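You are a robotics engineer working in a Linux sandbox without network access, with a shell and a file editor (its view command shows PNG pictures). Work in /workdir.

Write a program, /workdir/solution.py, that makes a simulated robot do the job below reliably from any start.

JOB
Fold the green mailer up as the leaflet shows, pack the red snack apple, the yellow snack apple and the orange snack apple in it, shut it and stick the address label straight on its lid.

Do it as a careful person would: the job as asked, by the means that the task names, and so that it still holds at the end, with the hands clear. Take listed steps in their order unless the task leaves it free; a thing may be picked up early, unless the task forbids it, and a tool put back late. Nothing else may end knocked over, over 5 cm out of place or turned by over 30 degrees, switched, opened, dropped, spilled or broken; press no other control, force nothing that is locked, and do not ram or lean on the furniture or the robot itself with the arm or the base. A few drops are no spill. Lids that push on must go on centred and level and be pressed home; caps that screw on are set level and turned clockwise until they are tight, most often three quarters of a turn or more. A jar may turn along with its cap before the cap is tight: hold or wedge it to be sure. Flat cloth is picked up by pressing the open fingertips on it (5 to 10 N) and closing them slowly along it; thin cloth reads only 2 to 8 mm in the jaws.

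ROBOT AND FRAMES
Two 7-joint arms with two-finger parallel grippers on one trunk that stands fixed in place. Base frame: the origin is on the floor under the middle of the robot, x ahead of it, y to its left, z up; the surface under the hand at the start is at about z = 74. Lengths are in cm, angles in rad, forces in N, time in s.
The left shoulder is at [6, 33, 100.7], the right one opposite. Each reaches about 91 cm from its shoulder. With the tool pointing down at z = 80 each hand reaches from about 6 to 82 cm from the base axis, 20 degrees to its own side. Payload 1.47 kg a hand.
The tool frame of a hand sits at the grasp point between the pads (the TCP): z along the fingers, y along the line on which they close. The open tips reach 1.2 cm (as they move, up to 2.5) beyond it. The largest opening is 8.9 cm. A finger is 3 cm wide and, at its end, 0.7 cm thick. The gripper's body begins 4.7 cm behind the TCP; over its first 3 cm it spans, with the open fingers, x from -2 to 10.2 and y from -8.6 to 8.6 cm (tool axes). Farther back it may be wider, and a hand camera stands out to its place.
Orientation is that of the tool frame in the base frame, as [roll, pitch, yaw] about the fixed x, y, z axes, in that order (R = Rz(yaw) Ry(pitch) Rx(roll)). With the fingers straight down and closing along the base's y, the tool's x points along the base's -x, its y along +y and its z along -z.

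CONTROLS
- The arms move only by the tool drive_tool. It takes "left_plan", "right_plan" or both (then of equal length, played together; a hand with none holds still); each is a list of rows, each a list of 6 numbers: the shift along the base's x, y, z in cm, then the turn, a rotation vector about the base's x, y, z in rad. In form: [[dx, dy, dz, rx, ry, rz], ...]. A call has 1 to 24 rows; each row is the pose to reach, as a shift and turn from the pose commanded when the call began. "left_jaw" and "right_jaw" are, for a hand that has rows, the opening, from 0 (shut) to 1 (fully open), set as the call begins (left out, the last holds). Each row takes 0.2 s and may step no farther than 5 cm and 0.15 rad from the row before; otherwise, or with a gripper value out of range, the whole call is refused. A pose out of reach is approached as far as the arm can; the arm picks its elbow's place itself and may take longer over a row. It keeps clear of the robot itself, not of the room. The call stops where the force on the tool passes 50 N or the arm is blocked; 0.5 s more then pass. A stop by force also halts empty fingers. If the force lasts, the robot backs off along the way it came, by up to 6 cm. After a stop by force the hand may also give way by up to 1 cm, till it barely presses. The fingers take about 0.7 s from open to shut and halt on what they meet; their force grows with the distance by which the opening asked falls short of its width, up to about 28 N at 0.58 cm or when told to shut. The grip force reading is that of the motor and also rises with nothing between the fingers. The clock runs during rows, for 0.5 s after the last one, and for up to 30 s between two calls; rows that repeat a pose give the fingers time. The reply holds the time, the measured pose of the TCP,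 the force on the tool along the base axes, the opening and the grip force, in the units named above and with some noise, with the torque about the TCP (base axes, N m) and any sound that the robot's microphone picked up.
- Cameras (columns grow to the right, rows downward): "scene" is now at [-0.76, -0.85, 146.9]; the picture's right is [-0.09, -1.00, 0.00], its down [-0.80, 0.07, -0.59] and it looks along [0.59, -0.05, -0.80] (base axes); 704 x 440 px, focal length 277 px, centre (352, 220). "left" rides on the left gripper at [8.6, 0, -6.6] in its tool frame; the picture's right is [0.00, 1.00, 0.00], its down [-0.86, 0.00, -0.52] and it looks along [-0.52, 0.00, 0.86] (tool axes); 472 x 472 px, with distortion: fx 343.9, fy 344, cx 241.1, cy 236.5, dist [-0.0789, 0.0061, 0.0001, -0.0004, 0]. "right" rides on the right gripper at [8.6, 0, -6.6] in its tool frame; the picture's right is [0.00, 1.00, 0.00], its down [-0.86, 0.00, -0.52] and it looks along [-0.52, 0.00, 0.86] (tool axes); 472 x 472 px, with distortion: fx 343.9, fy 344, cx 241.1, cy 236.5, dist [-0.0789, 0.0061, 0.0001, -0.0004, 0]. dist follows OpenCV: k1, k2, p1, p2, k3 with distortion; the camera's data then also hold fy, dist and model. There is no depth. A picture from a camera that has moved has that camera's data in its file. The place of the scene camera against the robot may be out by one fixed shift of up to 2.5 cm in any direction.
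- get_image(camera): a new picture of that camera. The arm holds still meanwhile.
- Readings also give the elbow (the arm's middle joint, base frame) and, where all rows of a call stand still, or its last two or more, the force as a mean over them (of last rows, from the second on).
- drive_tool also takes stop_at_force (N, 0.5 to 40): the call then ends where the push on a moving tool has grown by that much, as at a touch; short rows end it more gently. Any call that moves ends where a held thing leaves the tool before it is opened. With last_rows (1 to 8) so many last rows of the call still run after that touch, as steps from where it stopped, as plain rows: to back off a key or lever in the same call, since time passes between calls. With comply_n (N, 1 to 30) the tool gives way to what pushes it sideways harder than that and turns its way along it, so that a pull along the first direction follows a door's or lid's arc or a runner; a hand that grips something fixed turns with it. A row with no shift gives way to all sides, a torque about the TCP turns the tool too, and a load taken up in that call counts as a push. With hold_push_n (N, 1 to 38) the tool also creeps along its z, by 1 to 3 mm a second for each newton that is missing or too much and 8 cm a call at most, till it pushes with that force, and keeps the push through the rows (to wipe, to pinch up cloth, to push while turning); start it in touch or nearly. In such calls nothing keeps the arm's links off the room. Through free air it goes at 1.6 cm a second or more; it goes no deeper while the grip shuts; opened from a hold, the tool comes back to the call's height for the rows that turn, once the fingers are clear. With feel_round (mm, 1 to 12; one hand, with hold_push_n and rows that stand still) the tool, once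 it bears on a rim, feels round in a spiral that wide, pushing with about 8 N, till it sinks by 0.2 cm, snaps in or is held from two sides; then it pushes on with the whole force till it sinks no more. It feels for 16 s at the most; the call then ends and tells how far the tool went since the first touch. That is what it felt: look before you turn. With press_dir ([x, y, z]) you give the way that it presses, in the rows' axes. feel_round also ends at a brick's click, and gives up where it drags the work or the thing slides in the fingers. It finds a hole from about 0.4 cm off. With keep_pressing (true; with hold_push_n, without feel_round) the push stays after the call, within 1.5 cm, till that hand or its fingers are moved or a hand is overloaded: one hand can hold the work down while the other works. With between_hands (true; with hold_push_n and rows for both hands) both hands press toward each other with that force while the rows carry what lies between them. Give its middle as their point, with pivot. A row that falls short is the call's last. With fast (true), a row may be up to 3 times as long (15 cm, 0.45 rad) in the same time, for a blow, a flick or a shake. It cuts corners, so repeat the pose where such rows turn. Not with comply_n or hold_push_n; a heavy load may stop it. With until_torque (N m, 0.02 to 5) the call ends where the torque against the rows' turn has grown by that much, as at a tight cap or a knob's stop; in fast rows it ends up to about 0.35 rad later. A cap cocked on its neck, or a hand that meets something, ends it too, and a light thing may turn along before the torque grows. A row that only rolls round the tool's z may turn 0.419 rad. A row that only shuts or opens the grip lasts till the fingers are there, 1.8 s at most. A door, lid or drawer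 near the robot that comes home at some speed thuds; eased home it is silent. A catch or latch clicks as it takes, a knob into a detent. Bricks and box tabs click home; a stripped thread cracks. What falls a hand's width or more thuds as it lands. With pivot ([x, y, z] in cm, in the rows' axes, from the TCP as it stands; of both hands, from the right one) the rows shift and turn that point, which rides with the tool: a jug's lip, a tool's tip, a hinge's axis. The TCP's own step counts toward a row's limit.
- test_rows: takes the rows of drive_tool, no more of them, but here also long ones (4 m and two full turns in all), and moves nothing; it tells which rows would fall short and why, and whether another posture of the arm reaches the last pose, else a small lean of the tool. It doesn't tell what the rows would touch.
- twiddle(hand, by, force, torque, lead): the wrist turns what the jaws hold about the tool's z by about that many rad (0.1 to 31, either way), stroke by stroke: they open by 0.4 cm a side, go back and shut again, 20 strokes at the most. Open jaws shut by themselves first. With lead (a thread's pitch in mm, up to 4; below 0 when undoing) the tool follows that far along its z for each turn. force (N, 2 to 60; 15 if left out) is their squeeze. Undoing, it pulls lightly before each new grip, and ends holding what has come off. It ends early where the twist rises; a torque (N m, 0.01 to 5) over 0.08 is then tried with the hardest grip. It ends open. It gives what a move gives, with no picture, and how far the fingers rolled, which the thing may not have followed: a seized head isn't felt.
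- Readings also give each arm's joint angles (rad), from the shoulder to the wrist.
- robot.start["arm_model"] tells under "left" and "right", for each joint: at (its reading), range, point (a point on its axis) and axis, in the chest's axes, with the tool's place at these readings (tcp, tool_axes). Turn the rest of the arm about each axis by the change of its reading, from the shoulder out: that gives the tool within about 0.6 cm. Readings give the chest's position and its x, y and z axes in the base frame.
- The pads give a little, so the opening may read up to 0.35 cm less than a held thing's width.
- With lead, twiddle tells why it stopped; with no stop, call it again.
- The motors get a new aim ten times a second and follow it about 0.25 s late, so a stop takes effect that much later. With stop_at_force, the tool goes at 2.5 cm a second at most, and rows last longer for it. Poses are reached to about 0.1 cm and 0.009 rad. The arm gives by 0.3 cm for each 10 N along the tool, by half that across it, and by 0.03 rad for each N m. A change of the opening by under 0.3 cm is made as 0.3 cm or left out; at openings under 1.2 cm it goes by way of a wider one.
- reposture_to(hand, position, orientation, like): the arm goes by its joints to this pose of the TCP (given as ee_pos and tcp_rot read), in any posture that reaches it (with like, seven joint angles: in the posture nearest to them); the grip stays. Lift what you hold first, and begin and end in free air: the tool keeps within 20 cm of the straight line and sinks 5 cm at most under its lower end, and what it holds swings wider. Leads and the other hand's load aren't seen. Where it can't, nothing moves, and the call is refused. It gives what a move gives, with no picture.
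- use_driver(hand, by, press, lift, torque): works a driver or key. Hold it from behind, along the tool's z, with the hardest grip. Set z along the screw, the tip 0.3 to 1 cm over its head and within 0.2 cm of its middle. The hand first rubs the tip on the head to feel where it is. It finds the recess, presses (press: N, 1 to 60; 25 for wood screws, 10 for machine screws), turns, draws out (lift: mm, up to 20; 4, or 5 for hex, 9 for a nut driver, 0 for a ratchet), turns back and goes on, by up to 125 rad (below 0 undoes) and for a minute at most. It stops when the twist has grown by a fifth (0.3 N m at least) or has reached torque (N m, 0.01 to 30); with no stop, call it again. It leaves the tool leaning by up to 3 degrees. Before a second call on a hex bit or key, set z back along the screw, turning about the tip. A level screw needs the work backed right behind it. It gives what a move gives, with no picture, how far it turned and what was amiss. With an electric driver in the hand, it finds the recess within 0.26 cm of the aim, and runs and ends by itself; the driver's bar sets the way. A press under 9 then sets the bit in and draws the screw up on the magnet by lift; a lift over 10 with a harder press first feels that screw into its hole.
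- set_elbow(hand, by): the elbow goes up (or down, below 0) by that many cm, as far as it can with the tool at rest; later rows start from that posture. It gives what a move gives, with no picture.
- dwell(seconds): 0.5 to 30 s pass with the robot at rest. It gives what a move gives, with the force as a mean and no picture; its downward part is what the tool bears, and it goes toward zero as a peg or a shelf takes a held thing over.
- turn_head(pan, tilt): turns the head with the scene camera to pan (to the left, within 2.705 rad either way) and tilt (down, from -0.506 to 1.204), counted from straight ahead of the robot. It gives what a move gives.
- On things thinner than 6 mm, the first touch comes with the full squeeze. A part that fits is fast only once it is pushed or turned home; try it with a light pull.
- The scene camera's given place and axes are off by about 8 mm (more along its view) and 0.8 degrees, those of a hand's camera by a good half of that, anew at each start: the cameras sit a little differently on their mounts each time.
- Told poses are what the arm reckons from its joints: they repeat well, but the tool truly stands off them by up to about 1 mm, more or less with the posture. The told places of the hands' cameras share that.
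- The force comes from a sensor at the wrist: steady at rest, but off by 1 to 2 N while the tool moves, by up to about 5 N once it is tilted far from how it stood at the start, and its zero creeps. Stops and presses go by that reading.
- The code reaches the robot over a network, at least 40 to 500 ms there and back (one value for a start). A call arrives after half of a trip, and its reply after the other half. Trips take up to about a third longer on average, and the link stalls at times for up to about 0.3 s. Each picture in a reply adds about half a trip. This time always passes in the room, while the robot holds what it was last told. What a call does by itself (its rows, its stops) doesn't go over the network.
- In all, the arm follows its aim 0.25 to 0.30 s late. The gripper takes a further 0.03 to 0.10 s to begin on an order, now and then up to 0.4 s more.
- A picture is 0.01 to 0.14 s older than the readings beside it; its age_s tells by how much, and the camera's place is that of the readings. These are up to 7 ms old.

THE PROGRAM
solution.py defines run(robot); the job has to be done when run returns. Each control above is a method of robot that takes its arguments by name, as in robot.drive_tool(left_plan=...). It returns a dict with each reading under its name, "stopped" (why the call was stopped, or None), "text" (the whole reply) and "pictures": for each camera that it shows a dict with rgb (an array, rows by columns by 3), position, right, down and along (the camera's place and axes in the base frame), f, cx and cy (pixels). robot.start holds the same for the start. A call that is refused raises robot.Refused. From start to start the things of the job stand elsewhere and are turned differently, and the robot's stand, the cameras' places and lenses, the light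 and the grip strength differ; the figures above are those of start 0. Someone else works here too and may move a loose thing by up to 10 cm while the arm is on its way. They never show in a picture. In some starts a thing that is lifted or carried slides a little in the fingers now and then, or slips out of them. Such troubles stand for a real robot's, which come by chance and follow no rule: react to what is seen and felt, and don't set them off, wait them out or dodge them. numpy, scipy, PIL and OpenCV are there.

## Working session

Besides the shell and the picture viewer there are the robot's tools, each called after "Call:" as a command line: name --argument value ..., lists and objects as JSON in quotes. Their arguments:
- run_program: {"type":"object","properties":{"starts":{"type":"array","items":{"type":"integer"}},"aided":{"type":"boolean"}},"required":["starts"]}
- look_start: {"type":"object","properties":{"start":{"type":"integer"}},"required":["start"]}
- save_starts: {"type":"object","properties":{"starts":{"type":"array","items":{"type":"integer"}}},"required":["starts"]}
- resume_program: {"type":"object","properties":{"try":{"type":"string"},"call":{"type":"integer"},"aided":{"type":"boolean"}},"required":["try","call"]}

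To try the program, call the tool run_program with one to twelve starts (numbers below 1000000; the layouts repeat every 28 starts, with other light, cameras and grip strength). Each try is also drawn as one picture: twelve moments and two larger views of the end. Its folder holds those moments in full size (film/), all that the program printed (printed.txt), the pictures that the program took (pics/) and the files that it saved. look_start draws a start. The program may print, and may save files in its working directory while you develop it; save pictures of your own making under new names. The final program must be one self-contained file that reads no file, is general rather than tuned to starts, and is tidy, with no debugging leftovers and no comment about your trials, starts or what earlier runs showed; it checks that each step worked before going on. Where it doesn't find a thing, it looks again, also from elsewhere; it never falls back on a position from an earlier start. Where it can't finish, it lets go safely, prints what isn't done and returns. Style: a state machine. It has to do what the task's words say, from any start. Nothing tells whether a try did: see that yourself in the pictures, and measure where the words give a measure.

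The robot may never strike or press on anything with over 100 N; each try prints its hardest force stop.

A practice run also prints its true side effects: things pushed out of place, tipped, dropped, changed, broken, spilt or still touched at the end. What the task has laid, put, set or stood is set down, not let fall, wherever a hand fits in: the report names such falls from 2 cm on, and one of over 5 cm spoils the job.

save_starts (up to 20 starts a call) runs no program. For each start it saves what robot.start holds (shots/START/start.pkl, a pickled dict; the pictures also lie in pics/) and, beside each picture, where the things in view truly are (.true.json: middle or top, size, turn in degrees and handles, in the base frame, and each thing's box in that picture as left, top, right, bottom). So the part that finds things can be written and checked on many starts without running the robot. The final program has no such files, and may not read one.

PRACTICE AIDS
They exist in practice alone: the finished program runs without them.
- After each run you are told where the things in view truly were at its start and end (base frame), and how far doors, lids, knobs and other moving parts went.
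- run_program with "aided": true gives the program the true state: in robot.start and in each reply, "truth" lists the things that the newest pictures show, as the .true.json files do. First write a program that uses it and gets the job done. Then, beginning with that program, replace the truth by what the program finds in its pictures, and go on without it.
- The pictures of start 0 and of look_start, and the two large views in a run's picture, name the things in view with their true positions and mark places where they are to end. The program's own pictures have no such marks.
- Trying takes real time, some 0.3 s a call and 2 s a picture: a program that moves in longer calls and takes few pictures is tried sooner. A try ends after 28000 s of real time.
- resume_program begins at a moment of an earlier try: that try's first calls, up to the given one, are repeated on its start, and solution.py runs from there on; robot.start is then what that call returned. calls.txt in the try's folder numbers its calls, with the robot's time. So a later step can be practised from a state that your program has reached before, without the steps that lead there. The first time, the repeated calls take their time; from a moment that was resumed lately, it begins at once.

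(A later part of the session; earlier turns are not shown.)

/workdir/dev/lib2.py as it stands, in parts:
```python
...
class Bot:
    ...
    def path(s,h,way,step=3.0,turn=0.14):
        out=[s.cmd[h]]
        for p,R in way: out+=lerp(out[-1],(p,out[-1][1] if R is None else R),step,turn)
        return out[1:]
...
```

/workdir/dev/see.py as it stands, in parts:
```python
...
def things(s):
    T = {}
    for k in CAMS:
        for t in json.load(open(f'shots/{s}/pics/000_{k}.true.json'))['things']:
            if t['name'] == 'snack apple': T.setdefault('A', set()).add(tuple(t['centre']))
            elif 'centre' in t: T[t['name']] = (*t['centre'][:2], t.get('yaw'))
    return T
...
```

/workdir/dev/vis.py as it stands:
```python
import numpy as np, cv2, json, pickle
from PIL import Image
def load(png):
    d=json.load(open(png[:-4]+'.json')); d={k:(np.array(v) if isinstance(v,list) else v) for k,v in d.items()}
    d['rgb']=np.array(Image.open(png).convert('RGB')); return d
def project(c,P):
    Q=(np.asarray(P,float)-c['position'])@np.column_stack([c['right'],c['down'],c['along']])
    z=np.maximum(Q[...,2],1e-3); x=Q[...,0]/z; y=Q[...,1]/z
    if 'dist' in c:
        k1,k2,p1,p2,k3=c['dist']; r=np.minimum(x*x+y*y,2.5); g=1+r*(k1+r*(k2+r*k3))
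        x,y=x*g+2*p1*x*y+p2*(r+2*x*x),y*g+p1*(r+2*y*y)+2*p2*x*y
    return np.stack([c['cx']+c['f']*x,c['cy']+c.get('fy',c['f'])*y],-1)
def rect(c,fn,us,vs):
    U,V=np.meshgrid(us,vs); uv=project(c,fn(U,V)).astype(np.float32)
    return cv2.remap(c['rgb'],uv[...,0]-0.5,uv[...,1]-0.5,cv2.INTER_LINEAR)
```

```bash
cd /workdir && cat dev/b.sh && cat dev/dbg.py && cat dev/mock.py && cat dev/see.py
```

```text
#!/bin/bash
cd /workdir; cat src/a_core.py src/b_sight.py dev/model.py dev/dbg.py "$@" > solution.py; python3 -m py_compile solution.py; date +%T
# ---- dev helpers (not part of the final program)
np.set_printoptions(precision=2, suppress=True, linewidth=170)
class Dev:
    def __init__(s, robot):
        s.r = robot; s.start = dict(robot.start); s.start.setdefault('arm_model', MODEL); s.Refused = robot.Refused; s.n = 0
    def __getattr__(s, name):
        f = getattr(s.r, name)
        def call(**kw):
            rep = f(**kw); s.n += 1
            for l in rep['text'].split('\n'):
                if any(w in l.lower() for w in ('sound', 'click', 'out of reach', 'thud')): print('  !!', l[:200])
            if rep.get('stopped') and 'stop_at_force' not in kw: print('  STOP', rep['stopped'][:120])
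            return rep
        return call
SHORT = lambda n: n[13:].replace('right ', 'R').replace('left ', 'L').replace(' wall', '').replace('wall ', '').replace(' ear', 'E').replace('lid wing', 'wing')
def truth(b, tag='', cams=('scene',), show=True):
    d = {}
    for c in cams:
        for t in b.robot.get_image(camera=c).get('truth', []):
            if 'now' in t: d[SHORT(t['name'])] = t['now']
            if t['name'] == 'green mailer': d['M'] = (*t['centre'], t['yaw'], t['tilt'])
            if t['name'] == 'snack apple': d.setdefault('A', []).append(t['centre'])
            if t['name'] == 'address label': d['L'] = (*t['centre'], t['yaw'], t['tilt'])
    if show: print('ANG', tag, d.get('M'), ' '.join(f'{k}={v:.0f}' for k, v in sorted(d.items()) if k not in 'MAL' and abs(v) > 0.9))
    return d
def true_frame(b, tag='', cams=('scene',), default=None):
    m = truth(b, tag, cams).get('M'); return Frame(m[0], m[1], m[3]) if m else default
def say(tag, F, *arms):
    print(f"{tag} t={arms[0].bot.reply['time']}", *[f"{a.name[0]}: tip={F.local(a.tip)} F={np.round(a.force @ F.R, 1)} g={a.gap}" for a in arms])
# kinematic mock: python3 dev/mock.py RUN CALL  (start state from a run's call) runs solution.py
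import sys, json, re, math, numpy as np, runpy
from scipy.spatial.transform import Rotation
S = runpy.run_path('solution.py')
Kin, Pose, spin, turn_between, MODEL = S['Kinematics'], S['Pose'], S['spin'], S['turn_between'], S['MODEL']
class Mock:
    class Refused(Exception): pass
    def __init__(s, poses):
        s.K = {h: Kin(MODEL[h], np.array([0, 0, 100.7])) for h in MODEL}; s.P = dict(poses); s.t = 0; s.gap = {'left': 0, 'right': 0}
        s.q = {h: s.K[h].posture(s.P[h]) for h in MODEL}; s.start = s.rep(); s.n = 0; s.log = []
    def rep(s):
        d = {'time': round(s.t, 1), 'stopped': None, 'text': '', 'chest position': [0, 0, 100.7], 'truth': []}
        for h in s.P:
            d.update({h + '_ee_pos': s.P[h].p, h + '_tcp_rot': Rotation.from_matrix(s.P[h].R).as_euler('xyz'), h + '_wrist_force': [0, 0, 13], h + '_moment': [0, 0, 0],
                      h + '_finger_gap': max(s.gap[h], 0.3), h + '_joint angles': s.q[h].copy()})
        return d
    def dwell(s, seconds): return s.rep()
    def get_image(s, camera): return {'text': '', 'truth': [], 'pictures': {}}
    def drive_tool(s, **kw):
        s.n += 1; out = []; P0 = dict(s.P); st = {h: [] for h in s.P}; near = 99
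        n = max(len(kw.get(h + '_plan', [])) for h in s.P)
        for i in range(n):
            for h in s.P:
                if h + '_plan' not in kw: continue
                r = np.array(kw[h + '_plan'][i]); p = Pose(P0[h].p + r[:3], spin(r[3:]) @ P0[h].R)
                assert np.linalg.norm(p.p - s.P[h].p) <= 5.0001 and np.linalg.norm(turn_between(s.P[h].R, p.R)) <= .15001, ('row too long', s.n, i)
                s.P[h] = p; s.q[h], e = s.K[h].refine(p, s.q[h], 5); st[h].append(np.r_[s.q[h], e])
                if h + '_jaw' in kw: s.gap[h] = kw[h + '_jaw'] * 8.89
            pts = {}
            for h in s.P:
                c = s.K[h].chain(s.q[h])[1]; P = s.P[h]
                pts[h] = np.array([P.back(d).p for d in (8, 12, 16, 20, 25)] + [c[4], (c[4] + c[3]) / 2, P.back(8).p + 6 * P.R[:, 0]])
            near = min(near, np.linalg.norm(pts['left'][:, None] - pts['right'], axis=-1).min())
        s.t += .2 * n + .6
        for h, a in st.items():
            if not a: continue
            a = np.array(a); warn = '!' * int(a[:, 5].min() < .2 or np.abs(a[:, 6]).max() > 2.95 or a[:, 7].max() > .02 or np.abs(a[:, 4]).max() > 2.5 or near < 14)
            if warn or VERB: out.append(f'{warn}{h[0]} J3 {np.abs(a[:,2]).max():.1f} J4 {a[:,3].max():.1f} J5[{a[:,4].min():.1f},{a[:,4].max():.1f}] J6[{a[:,5].min():.2f},{a[:,5].max():.1f}] J7[{a[:,6].min():.1f},{a[:,6].max():.1f}] e={a[:,7].max():.3f}')
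        if out:
            import traceback
            where = [f'{f.name}:{f.lineno}' for f in traceback.extract_stack() if f.filename.endswith('solution.py') and f.name not in ('play', 'move', 'travel', 'call', 'grip')][-1]
            print(f'   #{s.n} {where} n={n} near={near:.0f}', *out)
        return s.rep()
VERB = '-v' in sys.argv
if __name__ == '__main__':
    ax = S['axes']
    m = Mock({'left': Pose([40, 22, 98], ax((0, 0, -1), (0, 1, 0))), 'right': Pose([41, -5, 82], ax((0, 0, -1), (0, -1, 0)))})
    S['run'](m); print('time', m.t, 'calls', m.n)
import sys, json, time, glob; sys.path.insert(0, 'dev')
import vis
from PIL import Image
exec(open('src/a_core.py').read() + open('src/b_sight.py').read())
np.set_printoptions(precision=2, suppress=True, linewidth=170)
CAMS = ('scene', 'left', 'right')
M0 = {(c, i): 0.0 for c in CAMS for i in range(6)}
def V(png): return View(png[:-4].split('_')[-1], vis.load(png))
def things(s):
    T = {}
    for k in CAMS:
        for t in json.load(open(f'shots/{s}/pics/000_{k}.true.json'))['things']:
            if t['name'] == 'snack apple': T.setdefault('A', set()).add(tuple(t['centre']))
            elif 'centre' in t: T[t['name']] = (*t['centre'][:2], t.get('yaw'))
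    return T
def classes(v):
    im = np.zeros((*v.shape, 3), np.uint8)
    for k, c in (('card', (0, 200, 0)), ('pale', (255, 255, 255)), ('dark', (0, 0, 200)), ('fruit', (255, 0, 0))): im[v.colours[k]] = c
    return im
def overlay(png, sheet, state, bg='pale', k=1):
    v = V(png); im = cv2.resize(vis.load(png)['rgb'], None, fx=k, fy=k, interpolation=cv2.INTER_CUBIC)
    for (R, sh), c in zip(sheet.frames(state), sheet.corners):
        cv2.polylines(im, [((v.project(c @ R.T + sh, state) + .5) * k * 8 - 4).round().astype(np.int32)], True, (255, 255, 0), 1, cv2.LINE_AA, 3)
    for p in sheet.edges(state, v, bg, 3)[2]: cv2.circle(im, tuple(((p + .5) * k).astype(int).tolist()), 1, (255, 0, 255), -1)
    return im
def show(ims, cols, size=None):
    h = max(i.shape[0] for i in ims); w = max(i.shape[1] for i in ims)
    ims = [np.pad(i, ((0, h - i.shape[0]), (0, w - i.shape[1]), (0, 0))) for i in ims]; ims += [ims[0] * 0] * (-len(ims) % cols)
    im = np.vstack([np.hstack(ims[i:i + cols]) for i in range(0, len(ims), cols)])
    if size: im = cv2.resize(im, None, fx=size, fy=size, interpolation=cv2.INTER_AREA)
    Image.fromarray(im).save('dev/m.png')
```

```bash
cd /workdir && cat dev/ops4.py | head -400
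```

```text
def ray(deg, end=1):
    return vec(0, end * cos(deg), sin(deg))
FRONT_HINGE, BACK_HINGE = vec(0, -5.9, 0.15), vec(0, 5.9, 0.15)
def low(F, *point, tilt=53):
    return F.tip(point, (-sin(tilt), 0.12, -cos(tilt)), -Y)
def polar(r, deg): return 10.75 + r * cos(deg), 0.15 + r * sin(deg)
def lid_grip(F, wall, lid=0):
    d = ray(wall + lid)
    return F.tip(BACK_HINGE + 6.88 * ray(wall) + 7.0 * X + 9.9 * d, -X * sin(72) - d * cos(72), d)
def straddle(F, x, z, gap, y=-1.0):
    return F.tip((x, y, z), -UP, -Y, gap, -X)
def down(x, y, z, camera=(0, -1, 0)):
    return Pose((x, y, z), axes(-UP, vec(*camera)))
def park(b, arm, at, to):
    arm.travel(down(*at, 92), gap=OPEN)
    arm.move(down(*at, 76.8)); arm.grip(0)
    arm.move(down(*at, 85), down(*to, 85), down(*to, 76.9), step=4); arm.grip(7.5); arm.move(down(*to, 88), step=4.5)
def ear_pose(F, end, wall, ear, radius=3.8, off=0.0):
    d, n = ray(wall, end), ray(wall + 90, end)
    along, outward = X * cos(ear) + n * sin(ear), X * sin(ear) - n * cos(ear)
    late = np.interp(ear, (40, 130), (0, 1))
    rise = np.interp(ear, (0, 45), (3.2, 3.8)) if end > 0 else 2.0
    fingers = vec(-sin(53), 0.0 if end > 0 else -0.15 * late, -cos(53))
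    R = axes(fingers, -Y)
    half = 1.5 * abs(R[:, 0] @ outward) + 0.7 * abs(R[:, 1] @ outward)
    return F.tip(vec(10, 5.9 * end, 0.15) + rise * d + radius * along + (0.15 + half + off) * outward, fingers, -Y)
def hold_lid(b, arm, box, wall, lid=0):
    F = box.side(arm.side); g = lid_grip(F, wall, lid)
    arm.travel(g.back(8) + 3 * UP, gap=7)
    arm.move(g.back(6), g); arm.grip(0); say('lid', F, arm)
def let_go(b, arm):
    arm.grip(4); arm.move(arm.aim.back(9), arm.aim.back(12) + 4 * UP)
def shift(b, arm, goal, wall, lid=0):
    arm.move(lid_grip(goal.side(arm.side), wall, lid), step=1.5)
def upright(b, arm, box, a0):
    F = box.side(arm.side); lid = lambda a: np.interp(a, (a0, 89), (0, 8))
    arm.move(*[lid_grip(F, a, lid(a)) + -0.1 * UP for a in np.linspace(a0, 89, 7)[1:]], step=1.5)
    for _ in range(4):
        miss = 11 - arm.force[2]
        if abs(miss) < 2.5: break
        arm.move(arm.aim + -UP * np.clip(miss / 40, -0.25, 0.25))
    hinge = F.point(*(BACK_HINGE + 6.88 * ray(89)))
    arm.move(arm.aim.turned(hinge, rot(box.along(1, 0, 0), -6)), turn=0.04); say('upright', F, arm)
def flat_ears(b, arm, box, back):
    F = box.side(arm.side)
    arm.travel(low(F, 17, -13, 12), gap=0)
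    arm.move(low(F, 13, -12.8, 2.2), low(F, 13.2, -9, 2.2))
    arm.move(*[ear_pose(F, -1, 90, e) for e in range(0, 166, 15)], ear_pose(F, -1, 90, 178), step=1.4)
    arm.move(ear_pose(F, -1, 90, 180, off=-0.6), step=0.4, stop_at_force=5); say('front flat', F, *b.arms); truth(b, '', (arm.name,))
    arm.move(*[ear_pose(F, -1, 90, e) for e in (165, 140, 115, 90, 70)], low(F, 18, -1, 6), low(F, 18.5, 11.5, 4.5), low(F, 13.6, 11.2, 1.4))
    arm.move(*[ear_pose(F, 1, back, e) for e in range(0, 166, 15)], ear_pose(F, 1, back, 178), step=1.4)
    arm.move(ear_pose(F, 1, back, 180, off=-0.3), step=0.4, stop_at_force=5); say('back flat', F, *b.arms); truth(b, '', (arm.name,))
    arm.move(*[ear_pose(F, 1, back, e) for e in (165, 140, 115, 90, 70)], low(F, 20, 3, 9)); truth(b, 'rest', (arm.name,))
def nudge(b, arm, box):
    F = box.side(arm.side)
    arm.move(low(F, 19, -10, 7), low(F, 7, -10, 5.5)); arm.move(low(F, 7, -7.8, 5.5), step=1); truth(b, 'nudged', (arm.name,))
    arm.move(low(F, 7, -10, 5.5), low(F, 20, -9, 7))
def raise_flap(b, arm, box, wall):
    F = box.side(arm.side); o = b.other(arm); g = o.aim
    arm.travel(low(F, 27, 0, 7), gap=0)
    o.move(g + 4.0 * UP, step=1.5); truth(b, 'lifted', (arm.name,))
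    arm.move(low(F, 26.5, 0, 1.0), low(F, 23.6, 0, 1.0))
    o.move(g, step=1.5)
    upright(b, o, box, wall); truth(b, 'upright', (arm.name, 'scene'))
    way = [low(F, x, -1.0, z) for r, a in ((12.9, 15), (12.8, 27), (12.4, 38), (12, 50), (12, 62), (12, 74), (12, 83), (12, 88.5)) for x, z in [polar(r, a)]]
    way += [low(F, x, -1.0, z) for x, z in ((10.0, 12.2), (8.3, 11.6), (6.5, 9.9), (5.7, 8.3))]
    arm.move(*way, step=1.4)
    arm.move(low(F, 5.7, -1, 6.3), step=1.0, stop_at_force=15); say('curl', F, *b.arms); truth(b, 'curl', (arm.name,))
    arm.move(low(F, 6.5, -1.5, 11), low(F, 11, -1.5, 15), low(F, 18, -1.5, 17))
def wrap(b, arm, box):
    F = box.side(arm.side); g = 6.5
    arm.travel(straddle(F, 18, 17, g), gap=g)
    arm.move(straddle(F, 16, 10.5, g), straddle(F, 12, 9.8, g))
    arm.move(*[straddle(F, x, z, g) for x, z in ((9.2, 9.4), (7.2, 8.2), (6.1, 6.4), (6, 5.3))], step=1.0)
    for g, z in ((5.5, 4.4), (4.7, 3.4), (4.0, 2.2), (3.8, 0.9)):
        arm.move(straddle(F, 10.7 - g, z, g), gap=g, step=0.7)
    say('deep', F, *b.arms); truth(b, '', (arm.name,))
    for g in (3.0, 2.3, 1.6):
        arm.move(straddle(F, 10.6 - g, 0.9, g), gap=g); print(b.reply['text'][-120:].replace('\n', '|'))
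    arm.move(straddle(F, 10, 0.9, 0), gap=0); say('shut', F, *b.arms)
    arm.grip(4); arm.move(arm.aim + 10 * UP, arm.aim + F.along(8, -4, 20)); truth(b, 'left alone', (arm.name, 'scene'))
```

View /workdir/start0/pics/000_scene.png

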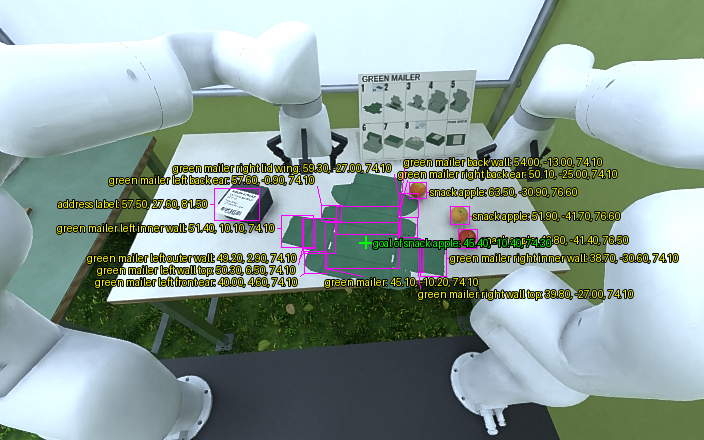

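```bash
cd /workdir && ls runs | tail -30 && cat dev/ops5.py | head -120 && echo ------- && cat dev/lab.py && echo ------ && cat dev/r.py && cat dev/model.py | cut -c1-600
```

```text
026_start7
027_start7
028_start7
029_start7
030_start7
031_start7
032_start7
033_start7
034_start7
035_start7
036_start7
037_start7
038_start7
039_start23
039_start27
039_start4
039_start7
040_start23
040_start27
040_start7
041_start9
042_start23
042_start27
042_start7
043_start7
044_start7
045_start12
045_start18
045_start26
045_start7
LID_HINGE = vec(0, 5.9, 7.03)
def lid_axes(beta):
    "along the lid from its hinge, and out of its top"
    return vec(0, -cos(beta), sin(beta)), vec(0, sin(beta), cos(beta))
def corner(F, point, outward, fingers, camera, gap=0.0):
    "closed fingertips with their leading corner on a face"
    R = axes(fingers, camera)
    lead = 1.45 * R[:, 0] * np.clip(8 * R[:, 0] @ outward, -1, 1) + 0.7 * R[:, 1] * np.clip(8 * R[:, 1] @ outward, -1, 1)
    return F.tip(vec(*point) + lead, fingers, camera)
def pack(b, arm, box, at, slot):
    x, y = slot; f = unit(vec(0.05 * x, 0.17 if y > 0 else 0.06, -1))
    R = axes(box.along(*f), box.along(0, -1, 0)); Rp = rot(UP, -90) @ R
    off = -0.6 * (y < 0)
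    pick = Pose(vec(*at, 76.6) + Rp[:, 2] * (0.9 - tip_reach(5.3)) - off * Rp[:, 0], Rp)
    put = Pose(box.point(x, y + off, 2.6 + 0.3 + 0.1) + R[:, 2] * (0.9 - tip_reach(5.3)), R)
    via = box.point(22, -6, 15)
    arm.travel(pick + 12 * UP, via, gap=OPEN); arm.move(pick); arm.grip(0); g = arm.gap
    arm.move(pick + 11 * UP, step=4)
    over = Pose(box.point(x, -5, 14), R)
    arm.travel(over, via); arm.move(put.back(7.5), put.back(1.5)); arm.move(put, step=0.8); say('put', box, arm)
    arm.grip(g + 0.7); arm.move(put.back(7.5), over); print(g, truth(b, 'packed', (arm.name,)).get('A'))
def wing_pose(F, a, off=0.0):
    fingers = vec(-sin(60), 0.15 * np.interp(a, (40, 130), (0, 1)), -cos(60)); R = axes(fingers, -Y)
    along, outward = vec(cos(a), -sin(a), 0), vec(sin(a), cos(a), 0)
    half = 1.5 * abs(R[:, 0] @ outward) + 0.7 * abs(R[:, 1] @ outward)
    return F.tip(LID_HINGE + 9.2 * X + 5.8 * UP + np.interp(a, (0, 90, 180), (4.8, 4.0, 4.8)) * along + (0.15 + half + off) * outward, fingers, -Y)
def flat_wing(b, arm, box):
    F = box.side(arm.side)
    arm.travel(wing_pose(F, 0, 2) + F.along(6, 0, 3), gap=0)
    arm.move(wing_pose(F, 0, 2), wing_pose(F, 0, 0.5))
    arm.move(*[wing_pose(F, a) for a in range(0, 166, 15)], wing_pose(F, 176), step=1.4)
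    arm.move(wing_pose(F, 180, -0.3), step=0.4, stop_at_force=4); say('wing flat', F, *b.arms); truth(b, '', (arm.name,))
    arm.move(*[wing_pose(F, a) for a in (165, 140, 115, 90, 70)], wing_pose(F, 70) + F.along(4, 0, 2)); truth(b, 'rest', (arm.name,))
def side_pinch(F, beta, x=6.2, gap=0.6, behind=0.0):
    d, n = lid_axes(beta)
    return F.tip(LID_HINGE + x * X + 8.0 * d + (0.15 + behind) * n, -X * sin(80) - d * cos(80), -d, gap, n)
def pinch_wing(b, arm, box):
    F = box.side(arm.side)
    arm.travel(side_pinch(F, 90, 14, 5.4, 0.8), gap=5.4)
    arm.move(side_pinch(F, 90, 10, 5.4, 0.8), side_pinch(F, 90, 6.2, 5.4, 0.8), step=1.3)
    for g in (4.2, 3.0, 1.8): arm.move(side_pinch(F, 90, 6.2, g, 0.3), gap=g)
    arm.move(side_pinch(F, 90), gap=0); say('pinch', F, *b.arms); truth(b, '', (arm.name,))
def tuck_pose(F, a, off=0.0):
    d, n = lid_axes(90 - a)
    return corner(F, LID_HINGE + 11.49 * UP + 3.5 * X + np.interp(a, (0, 60), (5.0, 4.6)) * d + (0.15 + off) * n, n, vec(-sin(45), -0.1, -cos(45)), Y)
def crease_tuck(b, arm, box):
    F = box.side(arm.side)
    arm.travel(tuck_pose(F, 0, 2) + F.along(3, 0, 5), F.point(17, 3, 27))
    arm.move(tuck_pose(F, 0, 2), tuck_pose(F, 0, 0.5))
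    arm.move(*[tuck_pose(F, a) for a in range(0, 61, 15)], step=1.4); say('tuck 60', F, *b.arms); truth(b, '', (arm.name,))
    arm.move(*[tuck_pose(F, a) for a in (75, 90, 103, 115)], step=1.4); say('tuck', F, *b.arms); truth(b, '', (arm.name,))
    arm.move(*[tuck_pose(F, a) for a in (90, 65, 40)], tuck_pose(F, 40) + F.along(12, 0, 4)); truth(b, 'rest', (arm.name,))
def crease_lid(b, arm, box):
    F = box.side(arm.side)
    arm.move(*[side_pinch(F, a) for a in range(80, 29, -10)], step=1.2); say('lid down', F, arm); truth(b, '', (arm.name, 'scene'))
    arm.move(*[side_pinch(F, a) for a in (40, 50, 60)], step=1.2)
    for g in (1.8, 3.0, 4.0): arm.move(side_pinch(F, 60, 6.2, g, 0.4), gap=g)
    arm.move(side_pinch(F, 60, 14, 4.0, 0.4), side_pinch(F, 60, 17, 4.0, 0.4) + 5 * UP, step=2); truth(b, 'lid rest', (arm.name, 'scene'))
def backstop(F, off=0.0):
    return corner(F, (1.0, 6.15 + off, 5.4), Y, vec(-0.8, -0.35, -0.5), Y)
def tuck_point(beta, tau, r):
    d, n = lid_axes(beta - tau)
    return LID_HINGE + 11.49 * lid_axes(beta)[0] + r * d + 0.15 * n
def cap(F, beta, tau, gap):
    n = lid_axes(beta)[1]
    over = [(tuck_point(beta, tau, r) + gap * Y - LID_HINGE) @ n - 0.15 for r in (5.6, 4.6)]
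    r = min(4.6, 5.6 + over[0] / (over[1] - over[0])) if tau > 80 else 4.6
    return F.tip(tuck_point(beta, tau, r) + 1.0 * X, -UP, X, gap, -Y)
CAP = [(62, 50, 0), (55, 62, 0), (47, 70, 0), (42, 82, 0), (41, 94, 0), (41, 105, 0), (38, 114, 0.1), (32, 113, 0.3), (25, 109, 0.5), (19, 105, 0.6)]
def thumb(F, beta, y, sink):
    return F.tip((1.0, y, 7.2 + (5.9 - y) * math.tan(math.radians(beta)) - sink), -UP, X, 8.5, Y)
def shut(b, arm, box):
    o = b.other(arm); F, G = box.side(arm.side), box.side(o.side); g = 7.0
    o.travel(backstop(G, 4) + G.along(3, 0, 6), gap=0); o.move(backstop(G, 2), backstop(G))
    way = [cap(F, *p[:2], g) + -p[2] * UP for p in CAP]
    arm.travel(way[0] + 5 * UP, F.point(16, -2, 24), gap=g)
    arm.move(*way[:7], step=1.2); say('cap', F, *b.arms); truth(b, '', (arm.name,))
    arm.move(*way[7:9], step=0.7); say('cap', F, *b.arms); truth(b, '', (arm.name,))
    arm.move(*way[9:], step=0.7); say('cap', F, *b.arms); truth(b, '', (arm.name,))
    arm.move(thumb(F, 17, 1.5, 0.5), gap=8.5, step=0.3); say('eased', F, *b.arms); truth(b, '', (arm.name,))
    arm.move(thumb(F, 12, 0.3, 0.4), thumb(F, 6, -1.3, 0.3), step=0.7); say('thumb', F, *b.arms); truth(b, '', (arm.name,))
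    arm.move(thumb(F, 3, -3.0, 0.2), step=0.7)
    arm.move(thumb(F, 0, -3.0, 1.0), step=0.3, stop_at_force=10); say('pressed', F, *b.arms); truth(b, '', (arm.name,))
    arm.move(arm.aim + F.along(0, 0, 4), arm.aim + F.along(3, 0, 12)); o.move(backstop(G, 3) + G.along(3, 0, 8)); truth(b, 'shut', (arm.name, 'scene', o.name))
-------
def look(p, at, up=UP):
    a = unit(vec(*at) - vec(*p)); r = unit(np.cross(a, up)); d = np.cross(a, r)
    R = np.column_stack([r, d, a]) @ np.array([[0, 1, 0], [-0.856, 0, -0.517], [-0.517, 0, 0.856]])
    return Pose(vec(*p) - R @ vec(8.6, 0, -6.6), R)
def label_grip(F, bend, az, reach, x=0, cam=1):
    d = vec(0, cos(bend), -sin(bend)); f, c = X * sin(az) + d * cos(az), X * cos(az) - d * sin(az)
    return F.tip(vec(x, -1.7, 7.5) - reach * d + 1.5 * abs(sin(az)) * -d, f, cam * c)
def take_label(b, L, label):
    g = label_grip(label, 30, 55, 1.3, -2.7, -1)
    L.travel(g + label.along(-2, -6, 5), gap=4.4); L.move(g + label.along(0, -3, 1.2)); L.move(g, step=1); L.grip(0); say('label', label, L)
    L.move(g + label.along(1.5, 1.0, 2.5), step=0.35); say('peel', label, L); L.move(g + label.along(2, 0, 12))
def dab(F, x, y, z): return corner(F, (x, y, z), UP, vec(-sin(20), 0, -cos(20)), Y) if 0 else F.tip((x, y, z), -UP, X)
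def lay_label(b, L, R, box):
    p = box.point(2, 0.15, 0); goal = Frame(p[0], p[1], box.yaw)
    def pose(s, bend): return label_grip(goal, bend, 55, 1.3, -2.7, -1) + goal.along(0, 7.5 * (1 - cos(s)), 7.5 * sin(s) - 0.15)
    L.travel(pose(36, 18) + 6 * UP); L.move(pose(36, 18) + 1.5 * UP); print(truth(b, '', ('right',), False).get('L'))
    for s, bend in ((36, 18), (30, 20), (22, 24), (14, 28), (7, 33), (1, 36)):
        L.move(pose(s, bend), step=0.7); say('lay', goal, L); d = truth(b, '', ('right',), False); print(d.get('L'), d.get('M'))
    R.travel(dab(goal, 3.3, 3.3, 14), gap=0); R.move(dab(goal, 3.3, 3.3, 8.2)); R.move(dab(goal, 3.3, 3.3, 6), step=0.3, stop_at_force=4); say('dab', goal, L, R)
    z = goal.local(R.tip)[2]
    L.grip(1.6); L.move(L.aim + goal.along(-2, -2.5, 1.2), step=0.8); say('off', goal, L, R); L.move(L.aim + goal.along(-10, -3, 12))
    print(truth(b, '', ('right', 'scene'), False).get('L'))
    for y in (3.3, 0, -3.3):
        for x in (3.3, 0, -3.3):
            R.move(R.aim + 0.8 * UP, dab(goal, x, y, z + 0.8), dab(goal, x, y, z - 0.15), step=2); say('dab', goal, R)
    R.move(R.aim + goal.along(3, 0, 16)); print(truth(b, 'end', ('right', 'scene')).get('L'))
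------
def run(robot):
    b = Bot(Dev(robot)); L, R = b.arms
    state = {(c, i): 0.0 for c in ('scene', 'left', 'right') for i in range(6)}
    view = lambda c: View(c, robot.get_image(camera=c)['pictures'][c])
    aside = lambda a: Pose((24, -42 * a.side, 104), axes(-UP, a.side * Y - 0.5 * X))
    b.play({a: a.route(aside(a)) for a in b.arms}, {a: 0 for a in b.arms})
    views = [view('scene')]
    state.update(spot_blank(views[0], state)); print(place_of(state), spot_label(views[0], state), spot_apples(views[0], state))
    mid = Frame(state['x'], state['y'], state['yaw']).point(0, 6, 0)
    for a in b.arms:
        for az, h in ((205, 27), (320, 20), (80, 27)):
            c = vec(cos(az), -a.side * sin(az), 0)
            a.travel(Pose(mid + h * UP + 9 * c - 4 * a.side * Y, axes(-UP, c)), gap=OPEN); views.append(view(a.name))
        a.travel(aside(a))
MODEL={'left': {'at': [0.48433, -0.04451, 0.06877, 1.93574, 0.00367, 1.25035, -2.5871], 'range': [[-3.05433, 3.05433], [-2.02458, 2.05949], [-3.05433, 3.05433], [-0.05236, 3.15905], [-3.05433, 3.05433], [-1.65806, 3.10669], [-3.05433, 3.05433]], 'point': [[6.0, 33.0, 0.0], [6.0, 33.0, 0.0], [4.85, 33.61, 29.27], [9.31, 30.85, 29.5], [39.05, 12.5, 26.07], [39.05, 12.5, 26.07], [45.52, 8.51, 16.37]], 'axis': [[0.0, 0.0, -1.0], [0.4657, 0.885, 0.0], [0.0394, -0.0207, -0.999], [0.5254, 0.8509, 0.0031], [-0.808, 0.4978, 0.3151], [0.5244, 0.8515, -0.0005], [0.0003, 0.0004, 1.0]], 'slides': [False, F
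```

```bash
cd /workdir && grep -n "def cage" -A32 dev/ops.py dev/ops2.py dev/ops3.py | head -120; ls runs/036* runs/031* runs/020*; python3 - <<'E'
import sys; sys.path.insert(0,'dev')
exec(open('dev/see.py').read())
for s in range(28):
    T=things(s); print(s, T['green mailer'], T['address label'], sorted((round(a[0]),round(a[1])) for a in T['A']))
E
```

```text
dev/ops.py:1:def cage(b,F,G):
dev/ops.py-2-    def P(F,s,x,z,y=13.3): return F.pose((s*x,y,z),-UP,s*X)
dev/ops.py-3-    side={'left':-1,'right':1}
dev/ops.py-4-    b.rows({h:b.route(h,P(F,s,15,10,14)) for h,s in side.items()},{h:0 for h in HANDS})
dev/ops.py-5-    b.rows({h:b.path(h,[P(F,s,15,1,14),P(F,s,15,0.1,14)]) for h,s in side.items()})
dev/ops.py-6-    b.rows({h:b.path(h,[P(F,s,13.3,0.0)],0.6) for h,s in side.items()}); b.say('in',F,*HANDS)
dev/ops.py-7-    b.rows({h:b.path(h,[P(F,s,11.3,0.0,13.1)],0.15) for h,s in side.items()},stop_at_force=4); b.say('seat',F,*HANDS); b.angles('seat',('left',))
dev/ops.py-8-    rel={h:(F.inv(b.cmd[h][0]),F.R.T@b.cmd[h][1]) for h in HANDS}
dev/ops.py-9-    n=int(max(np.linalg.norm(G.o-F.o)/1.2,abs(G.yaw-F.yaw)/3))+1
dev/ops.py-10-    Fs=[Frame(*(F.o+(G.o-F.o)*t)[:2],F.yaw+(G.yaw-F.yaw)*t) for t in np.arange(1,n+1)/n]
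dev/ops.py-11-    b.rows({h:[(f.p(rel[h][0]),f.R@rel[h][1]) for f in Fs] for h in HANDS}); b.say('moved',G,*HANDS); b.angles('moved',('left','right'))
dev/ops.py-12-    b.rows({h:b.path(h,[P(G,s,13.6,0.2,13.6),P(G,s,14,8,13.6)]) for h,s in side.items()})
dev/ops.py-13-def corner(F,point,z,x):
dev/ops.py-14-    R=aim(z,x); return F.pose(np.asarray(point,float)+1.3*np.sign(R[2,0])*R[:,0]*min(1,abs(R[2,0])*10),z,x)
dev/ops.py-15-def hold(b,h,F,point,z,x,depth=0.75):
dev/ops.py-16-    b.go(h,[corner(F,A(*point,1.0),z,x)])
dev/ops.py-17-    b.go(h,[corner(F,A(*point,0.3-depth),z,x)],step=0.4)
dev/ops.py-18-def back_wall(b,F,edge):
dev/ops.py-19-    L=lambda y,z:F.pose((-7,y,z),-UP,-Y)
dev/ops.py-20-    def T(th,gap,x=6.0,r=21.5):
dev/ops.py-21-        roll=min(th,100); tilt=np.interp(th,(6,30,80,120),(25,0,0,-30)); lean=np.interp(th,(25,85),(0,25))
dev/ops.py-22-        d=A(0,cos(roll),sin(roll)); n=A(0,-sin(roll),cos(roll))
dev/ops.py-23-        z=(-X*cos(lean)-d*sin(lean))*cos(tilt)-n*sin(tilt)
dev/ops.py-24-        return F.pose(A(x,5.9,0.15)+r*A(0,cos(th),sin(th))-0.15*n,z,d,gap,-n)
dev/ops.py-25-    b.rows({'left':b.route('left',L(-13.3,4)),'right':b.route('right',T(6,OPEN,x=13),[F.p((22,22,14))])},{'left':0,'right':OPEN})
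dev/ops.py-26-    lever=edge+12.0
dev/ops.py-27-    b.go('left',[L(-13.3,0.6)]); b.go('left',[L(-13.3,0.3-lever*sin(15.5))],step=0.3)
dev/ops.py-28-    b.angles('seesaw',('right',))
dev/ops.py-29-    b.go('right',[T(6,OPEN)])
dev/ops.py-30-    b.go('left',[L(-13.3,1.5)],step=0.5)
dev/ops.py-31-    z=(0.15,0.6,-0.79)
dev/ops.py-32-    b.travel('left',corner(F,(-8,-3,3),z,-Y),[L(-13.3,4)[0]])
dev/ops.py-33-    hold(b,'left',F,(-8,-3),z,-Y,0.85); b.say('held',F,*HANDS); b.angles('held',('right',)); print(b.q('left'))
runs/020_start7:
calls.txt
film
film.png
pics
printed.txt
solution.py

runs/031_start7:
calls.txt
film
film.png
pics
printed.txt
solution.py

runs/036_start7:
calls.txt
film
film.png
pics
printed.txt
solution.py
0 (45.1, -10.2, -107.0) (57.5, 27.6, -112.0) [(43, -41), (52, -42), (64, -31)]
1 (55.0, -10.7, -100.0) (62.0, 31.3, -116.0) [(43, -33), (57, -41), (78, -30)]
2 (46.7, 5.4, -102.0) (55.3, 37.2, -70.0) [(40, -34), (56, -20), (66, -25)]
3 (59.0, -9.3, 42.0) (47.7, 31.8, -108.0) [(48, -29), (56, -49), (56, -41)]
4 (56.2, -4.4, -103.0) (54.7, 29.1, -95.0) [(46, -36), (65, -33), (78, -27)]
5 (48.0, 0.6, -100.0) (64.3, 38.0, -124.0) [(39, -29), (61, -31), (61, -20)]
6 (50.9, -4.6, -65.0) (59.4, 23.1, -61.0) [(34, -30), (59, -40), (65, -28)]
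7 (48.4, 3.6, -105.0) (60.8, 35.2, -94.0) [(48, -34), (62, -20), (63, -38)]
8 (50.8, 8.8, -95.0) (67.6, 39.3, -124.0) [(42, -13), (51, -24), (69, -23)]
9 (54.5, 8.8, -102.0) (60.2, 43.2, -122.0) [(48, -33), (63, -28), (70, -16)]
10 (69.5, -5.5, 62.0) (48.1, 32.6, -81.0) [(44, -13), (50, -27), (62, -42)]
11 (53.1, -0.6, -66.0) (57.2, 27.8, -81.0) [(52, -40), (65, -33), (76, -28)]
12 (56.6, -8.4, -105.0) (65.0, 24.4, -65.0) [(38, -35), (46, -42), (63, -45)]
13 (51.3, -2.9, -68.0) (56.7, 40.0, -63.0) [(42, -24), (71, -30), (73, -17)]
14 (50.5, -9.0, -92.0) (48.4, 23.8, -77.0) [(49, -55), (51, -44), (61, -48)]
15 (57.3, 5.6, -107.0) (59.8, 41.7, -102.0) [(54, -26), (75, -25), (82, -16)]
16 (53.4, -0.9, -107.0) (45.8, 29.1, -68.0) [(44, -44), (58, -43), (60, -35)]
17 (49.3, -7.3, -81.0) (50.2, 28.4, -124.0) [(37, -34), (58, -45), (68, -35)]
18 (70.0, -12.4, 82.0) (41.8, 11.5, -102.0) [(38, -45), (52, -40), (55, -52)]
19 (57.8, -2.2, -83.0) (56.0, 33.3, -73.0) [(47, -37), (60, -40), (68, -23)]
20 (46.2, 8.8, -101.0) (37.2, 41.2, -70.0) [(37, -24), (50, -35), (60, -22)]
21 (44.4, -6.9, -81.0) (47.7, 37.4, -111.0) [(39, -34), (47, -33), (56, -37)]
22 (40.6, 1.0, -107.0) (39.4, 36.9, -106.0) [(42, -30), (45, -42), (64, -26)]
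23 (51.6, 2.5, -115.0) (61.7, 35.0, -88.0) [(39, -27), (50, -42), (66, -38)]
24 (45.7, -2.2, -62.0) (44.1, 30.5, -75.0) [(34, -42), (45, -46), (60, -33)]
25 (48.9, -3.2, -55.0) (47.9, 37.5, -107.0) [(45, -44), (61, -28), (70, -28)]
26 (47.5, -12.9, -80.0) (66.7, 29.9, -107.0) [(44, -36), (54, -43), (71, -25)]
27 (55.3, -3.5, -82.0) (61.0, 36.3, -95.0) [(45, -30), (55, -37), (67, -28)]
```

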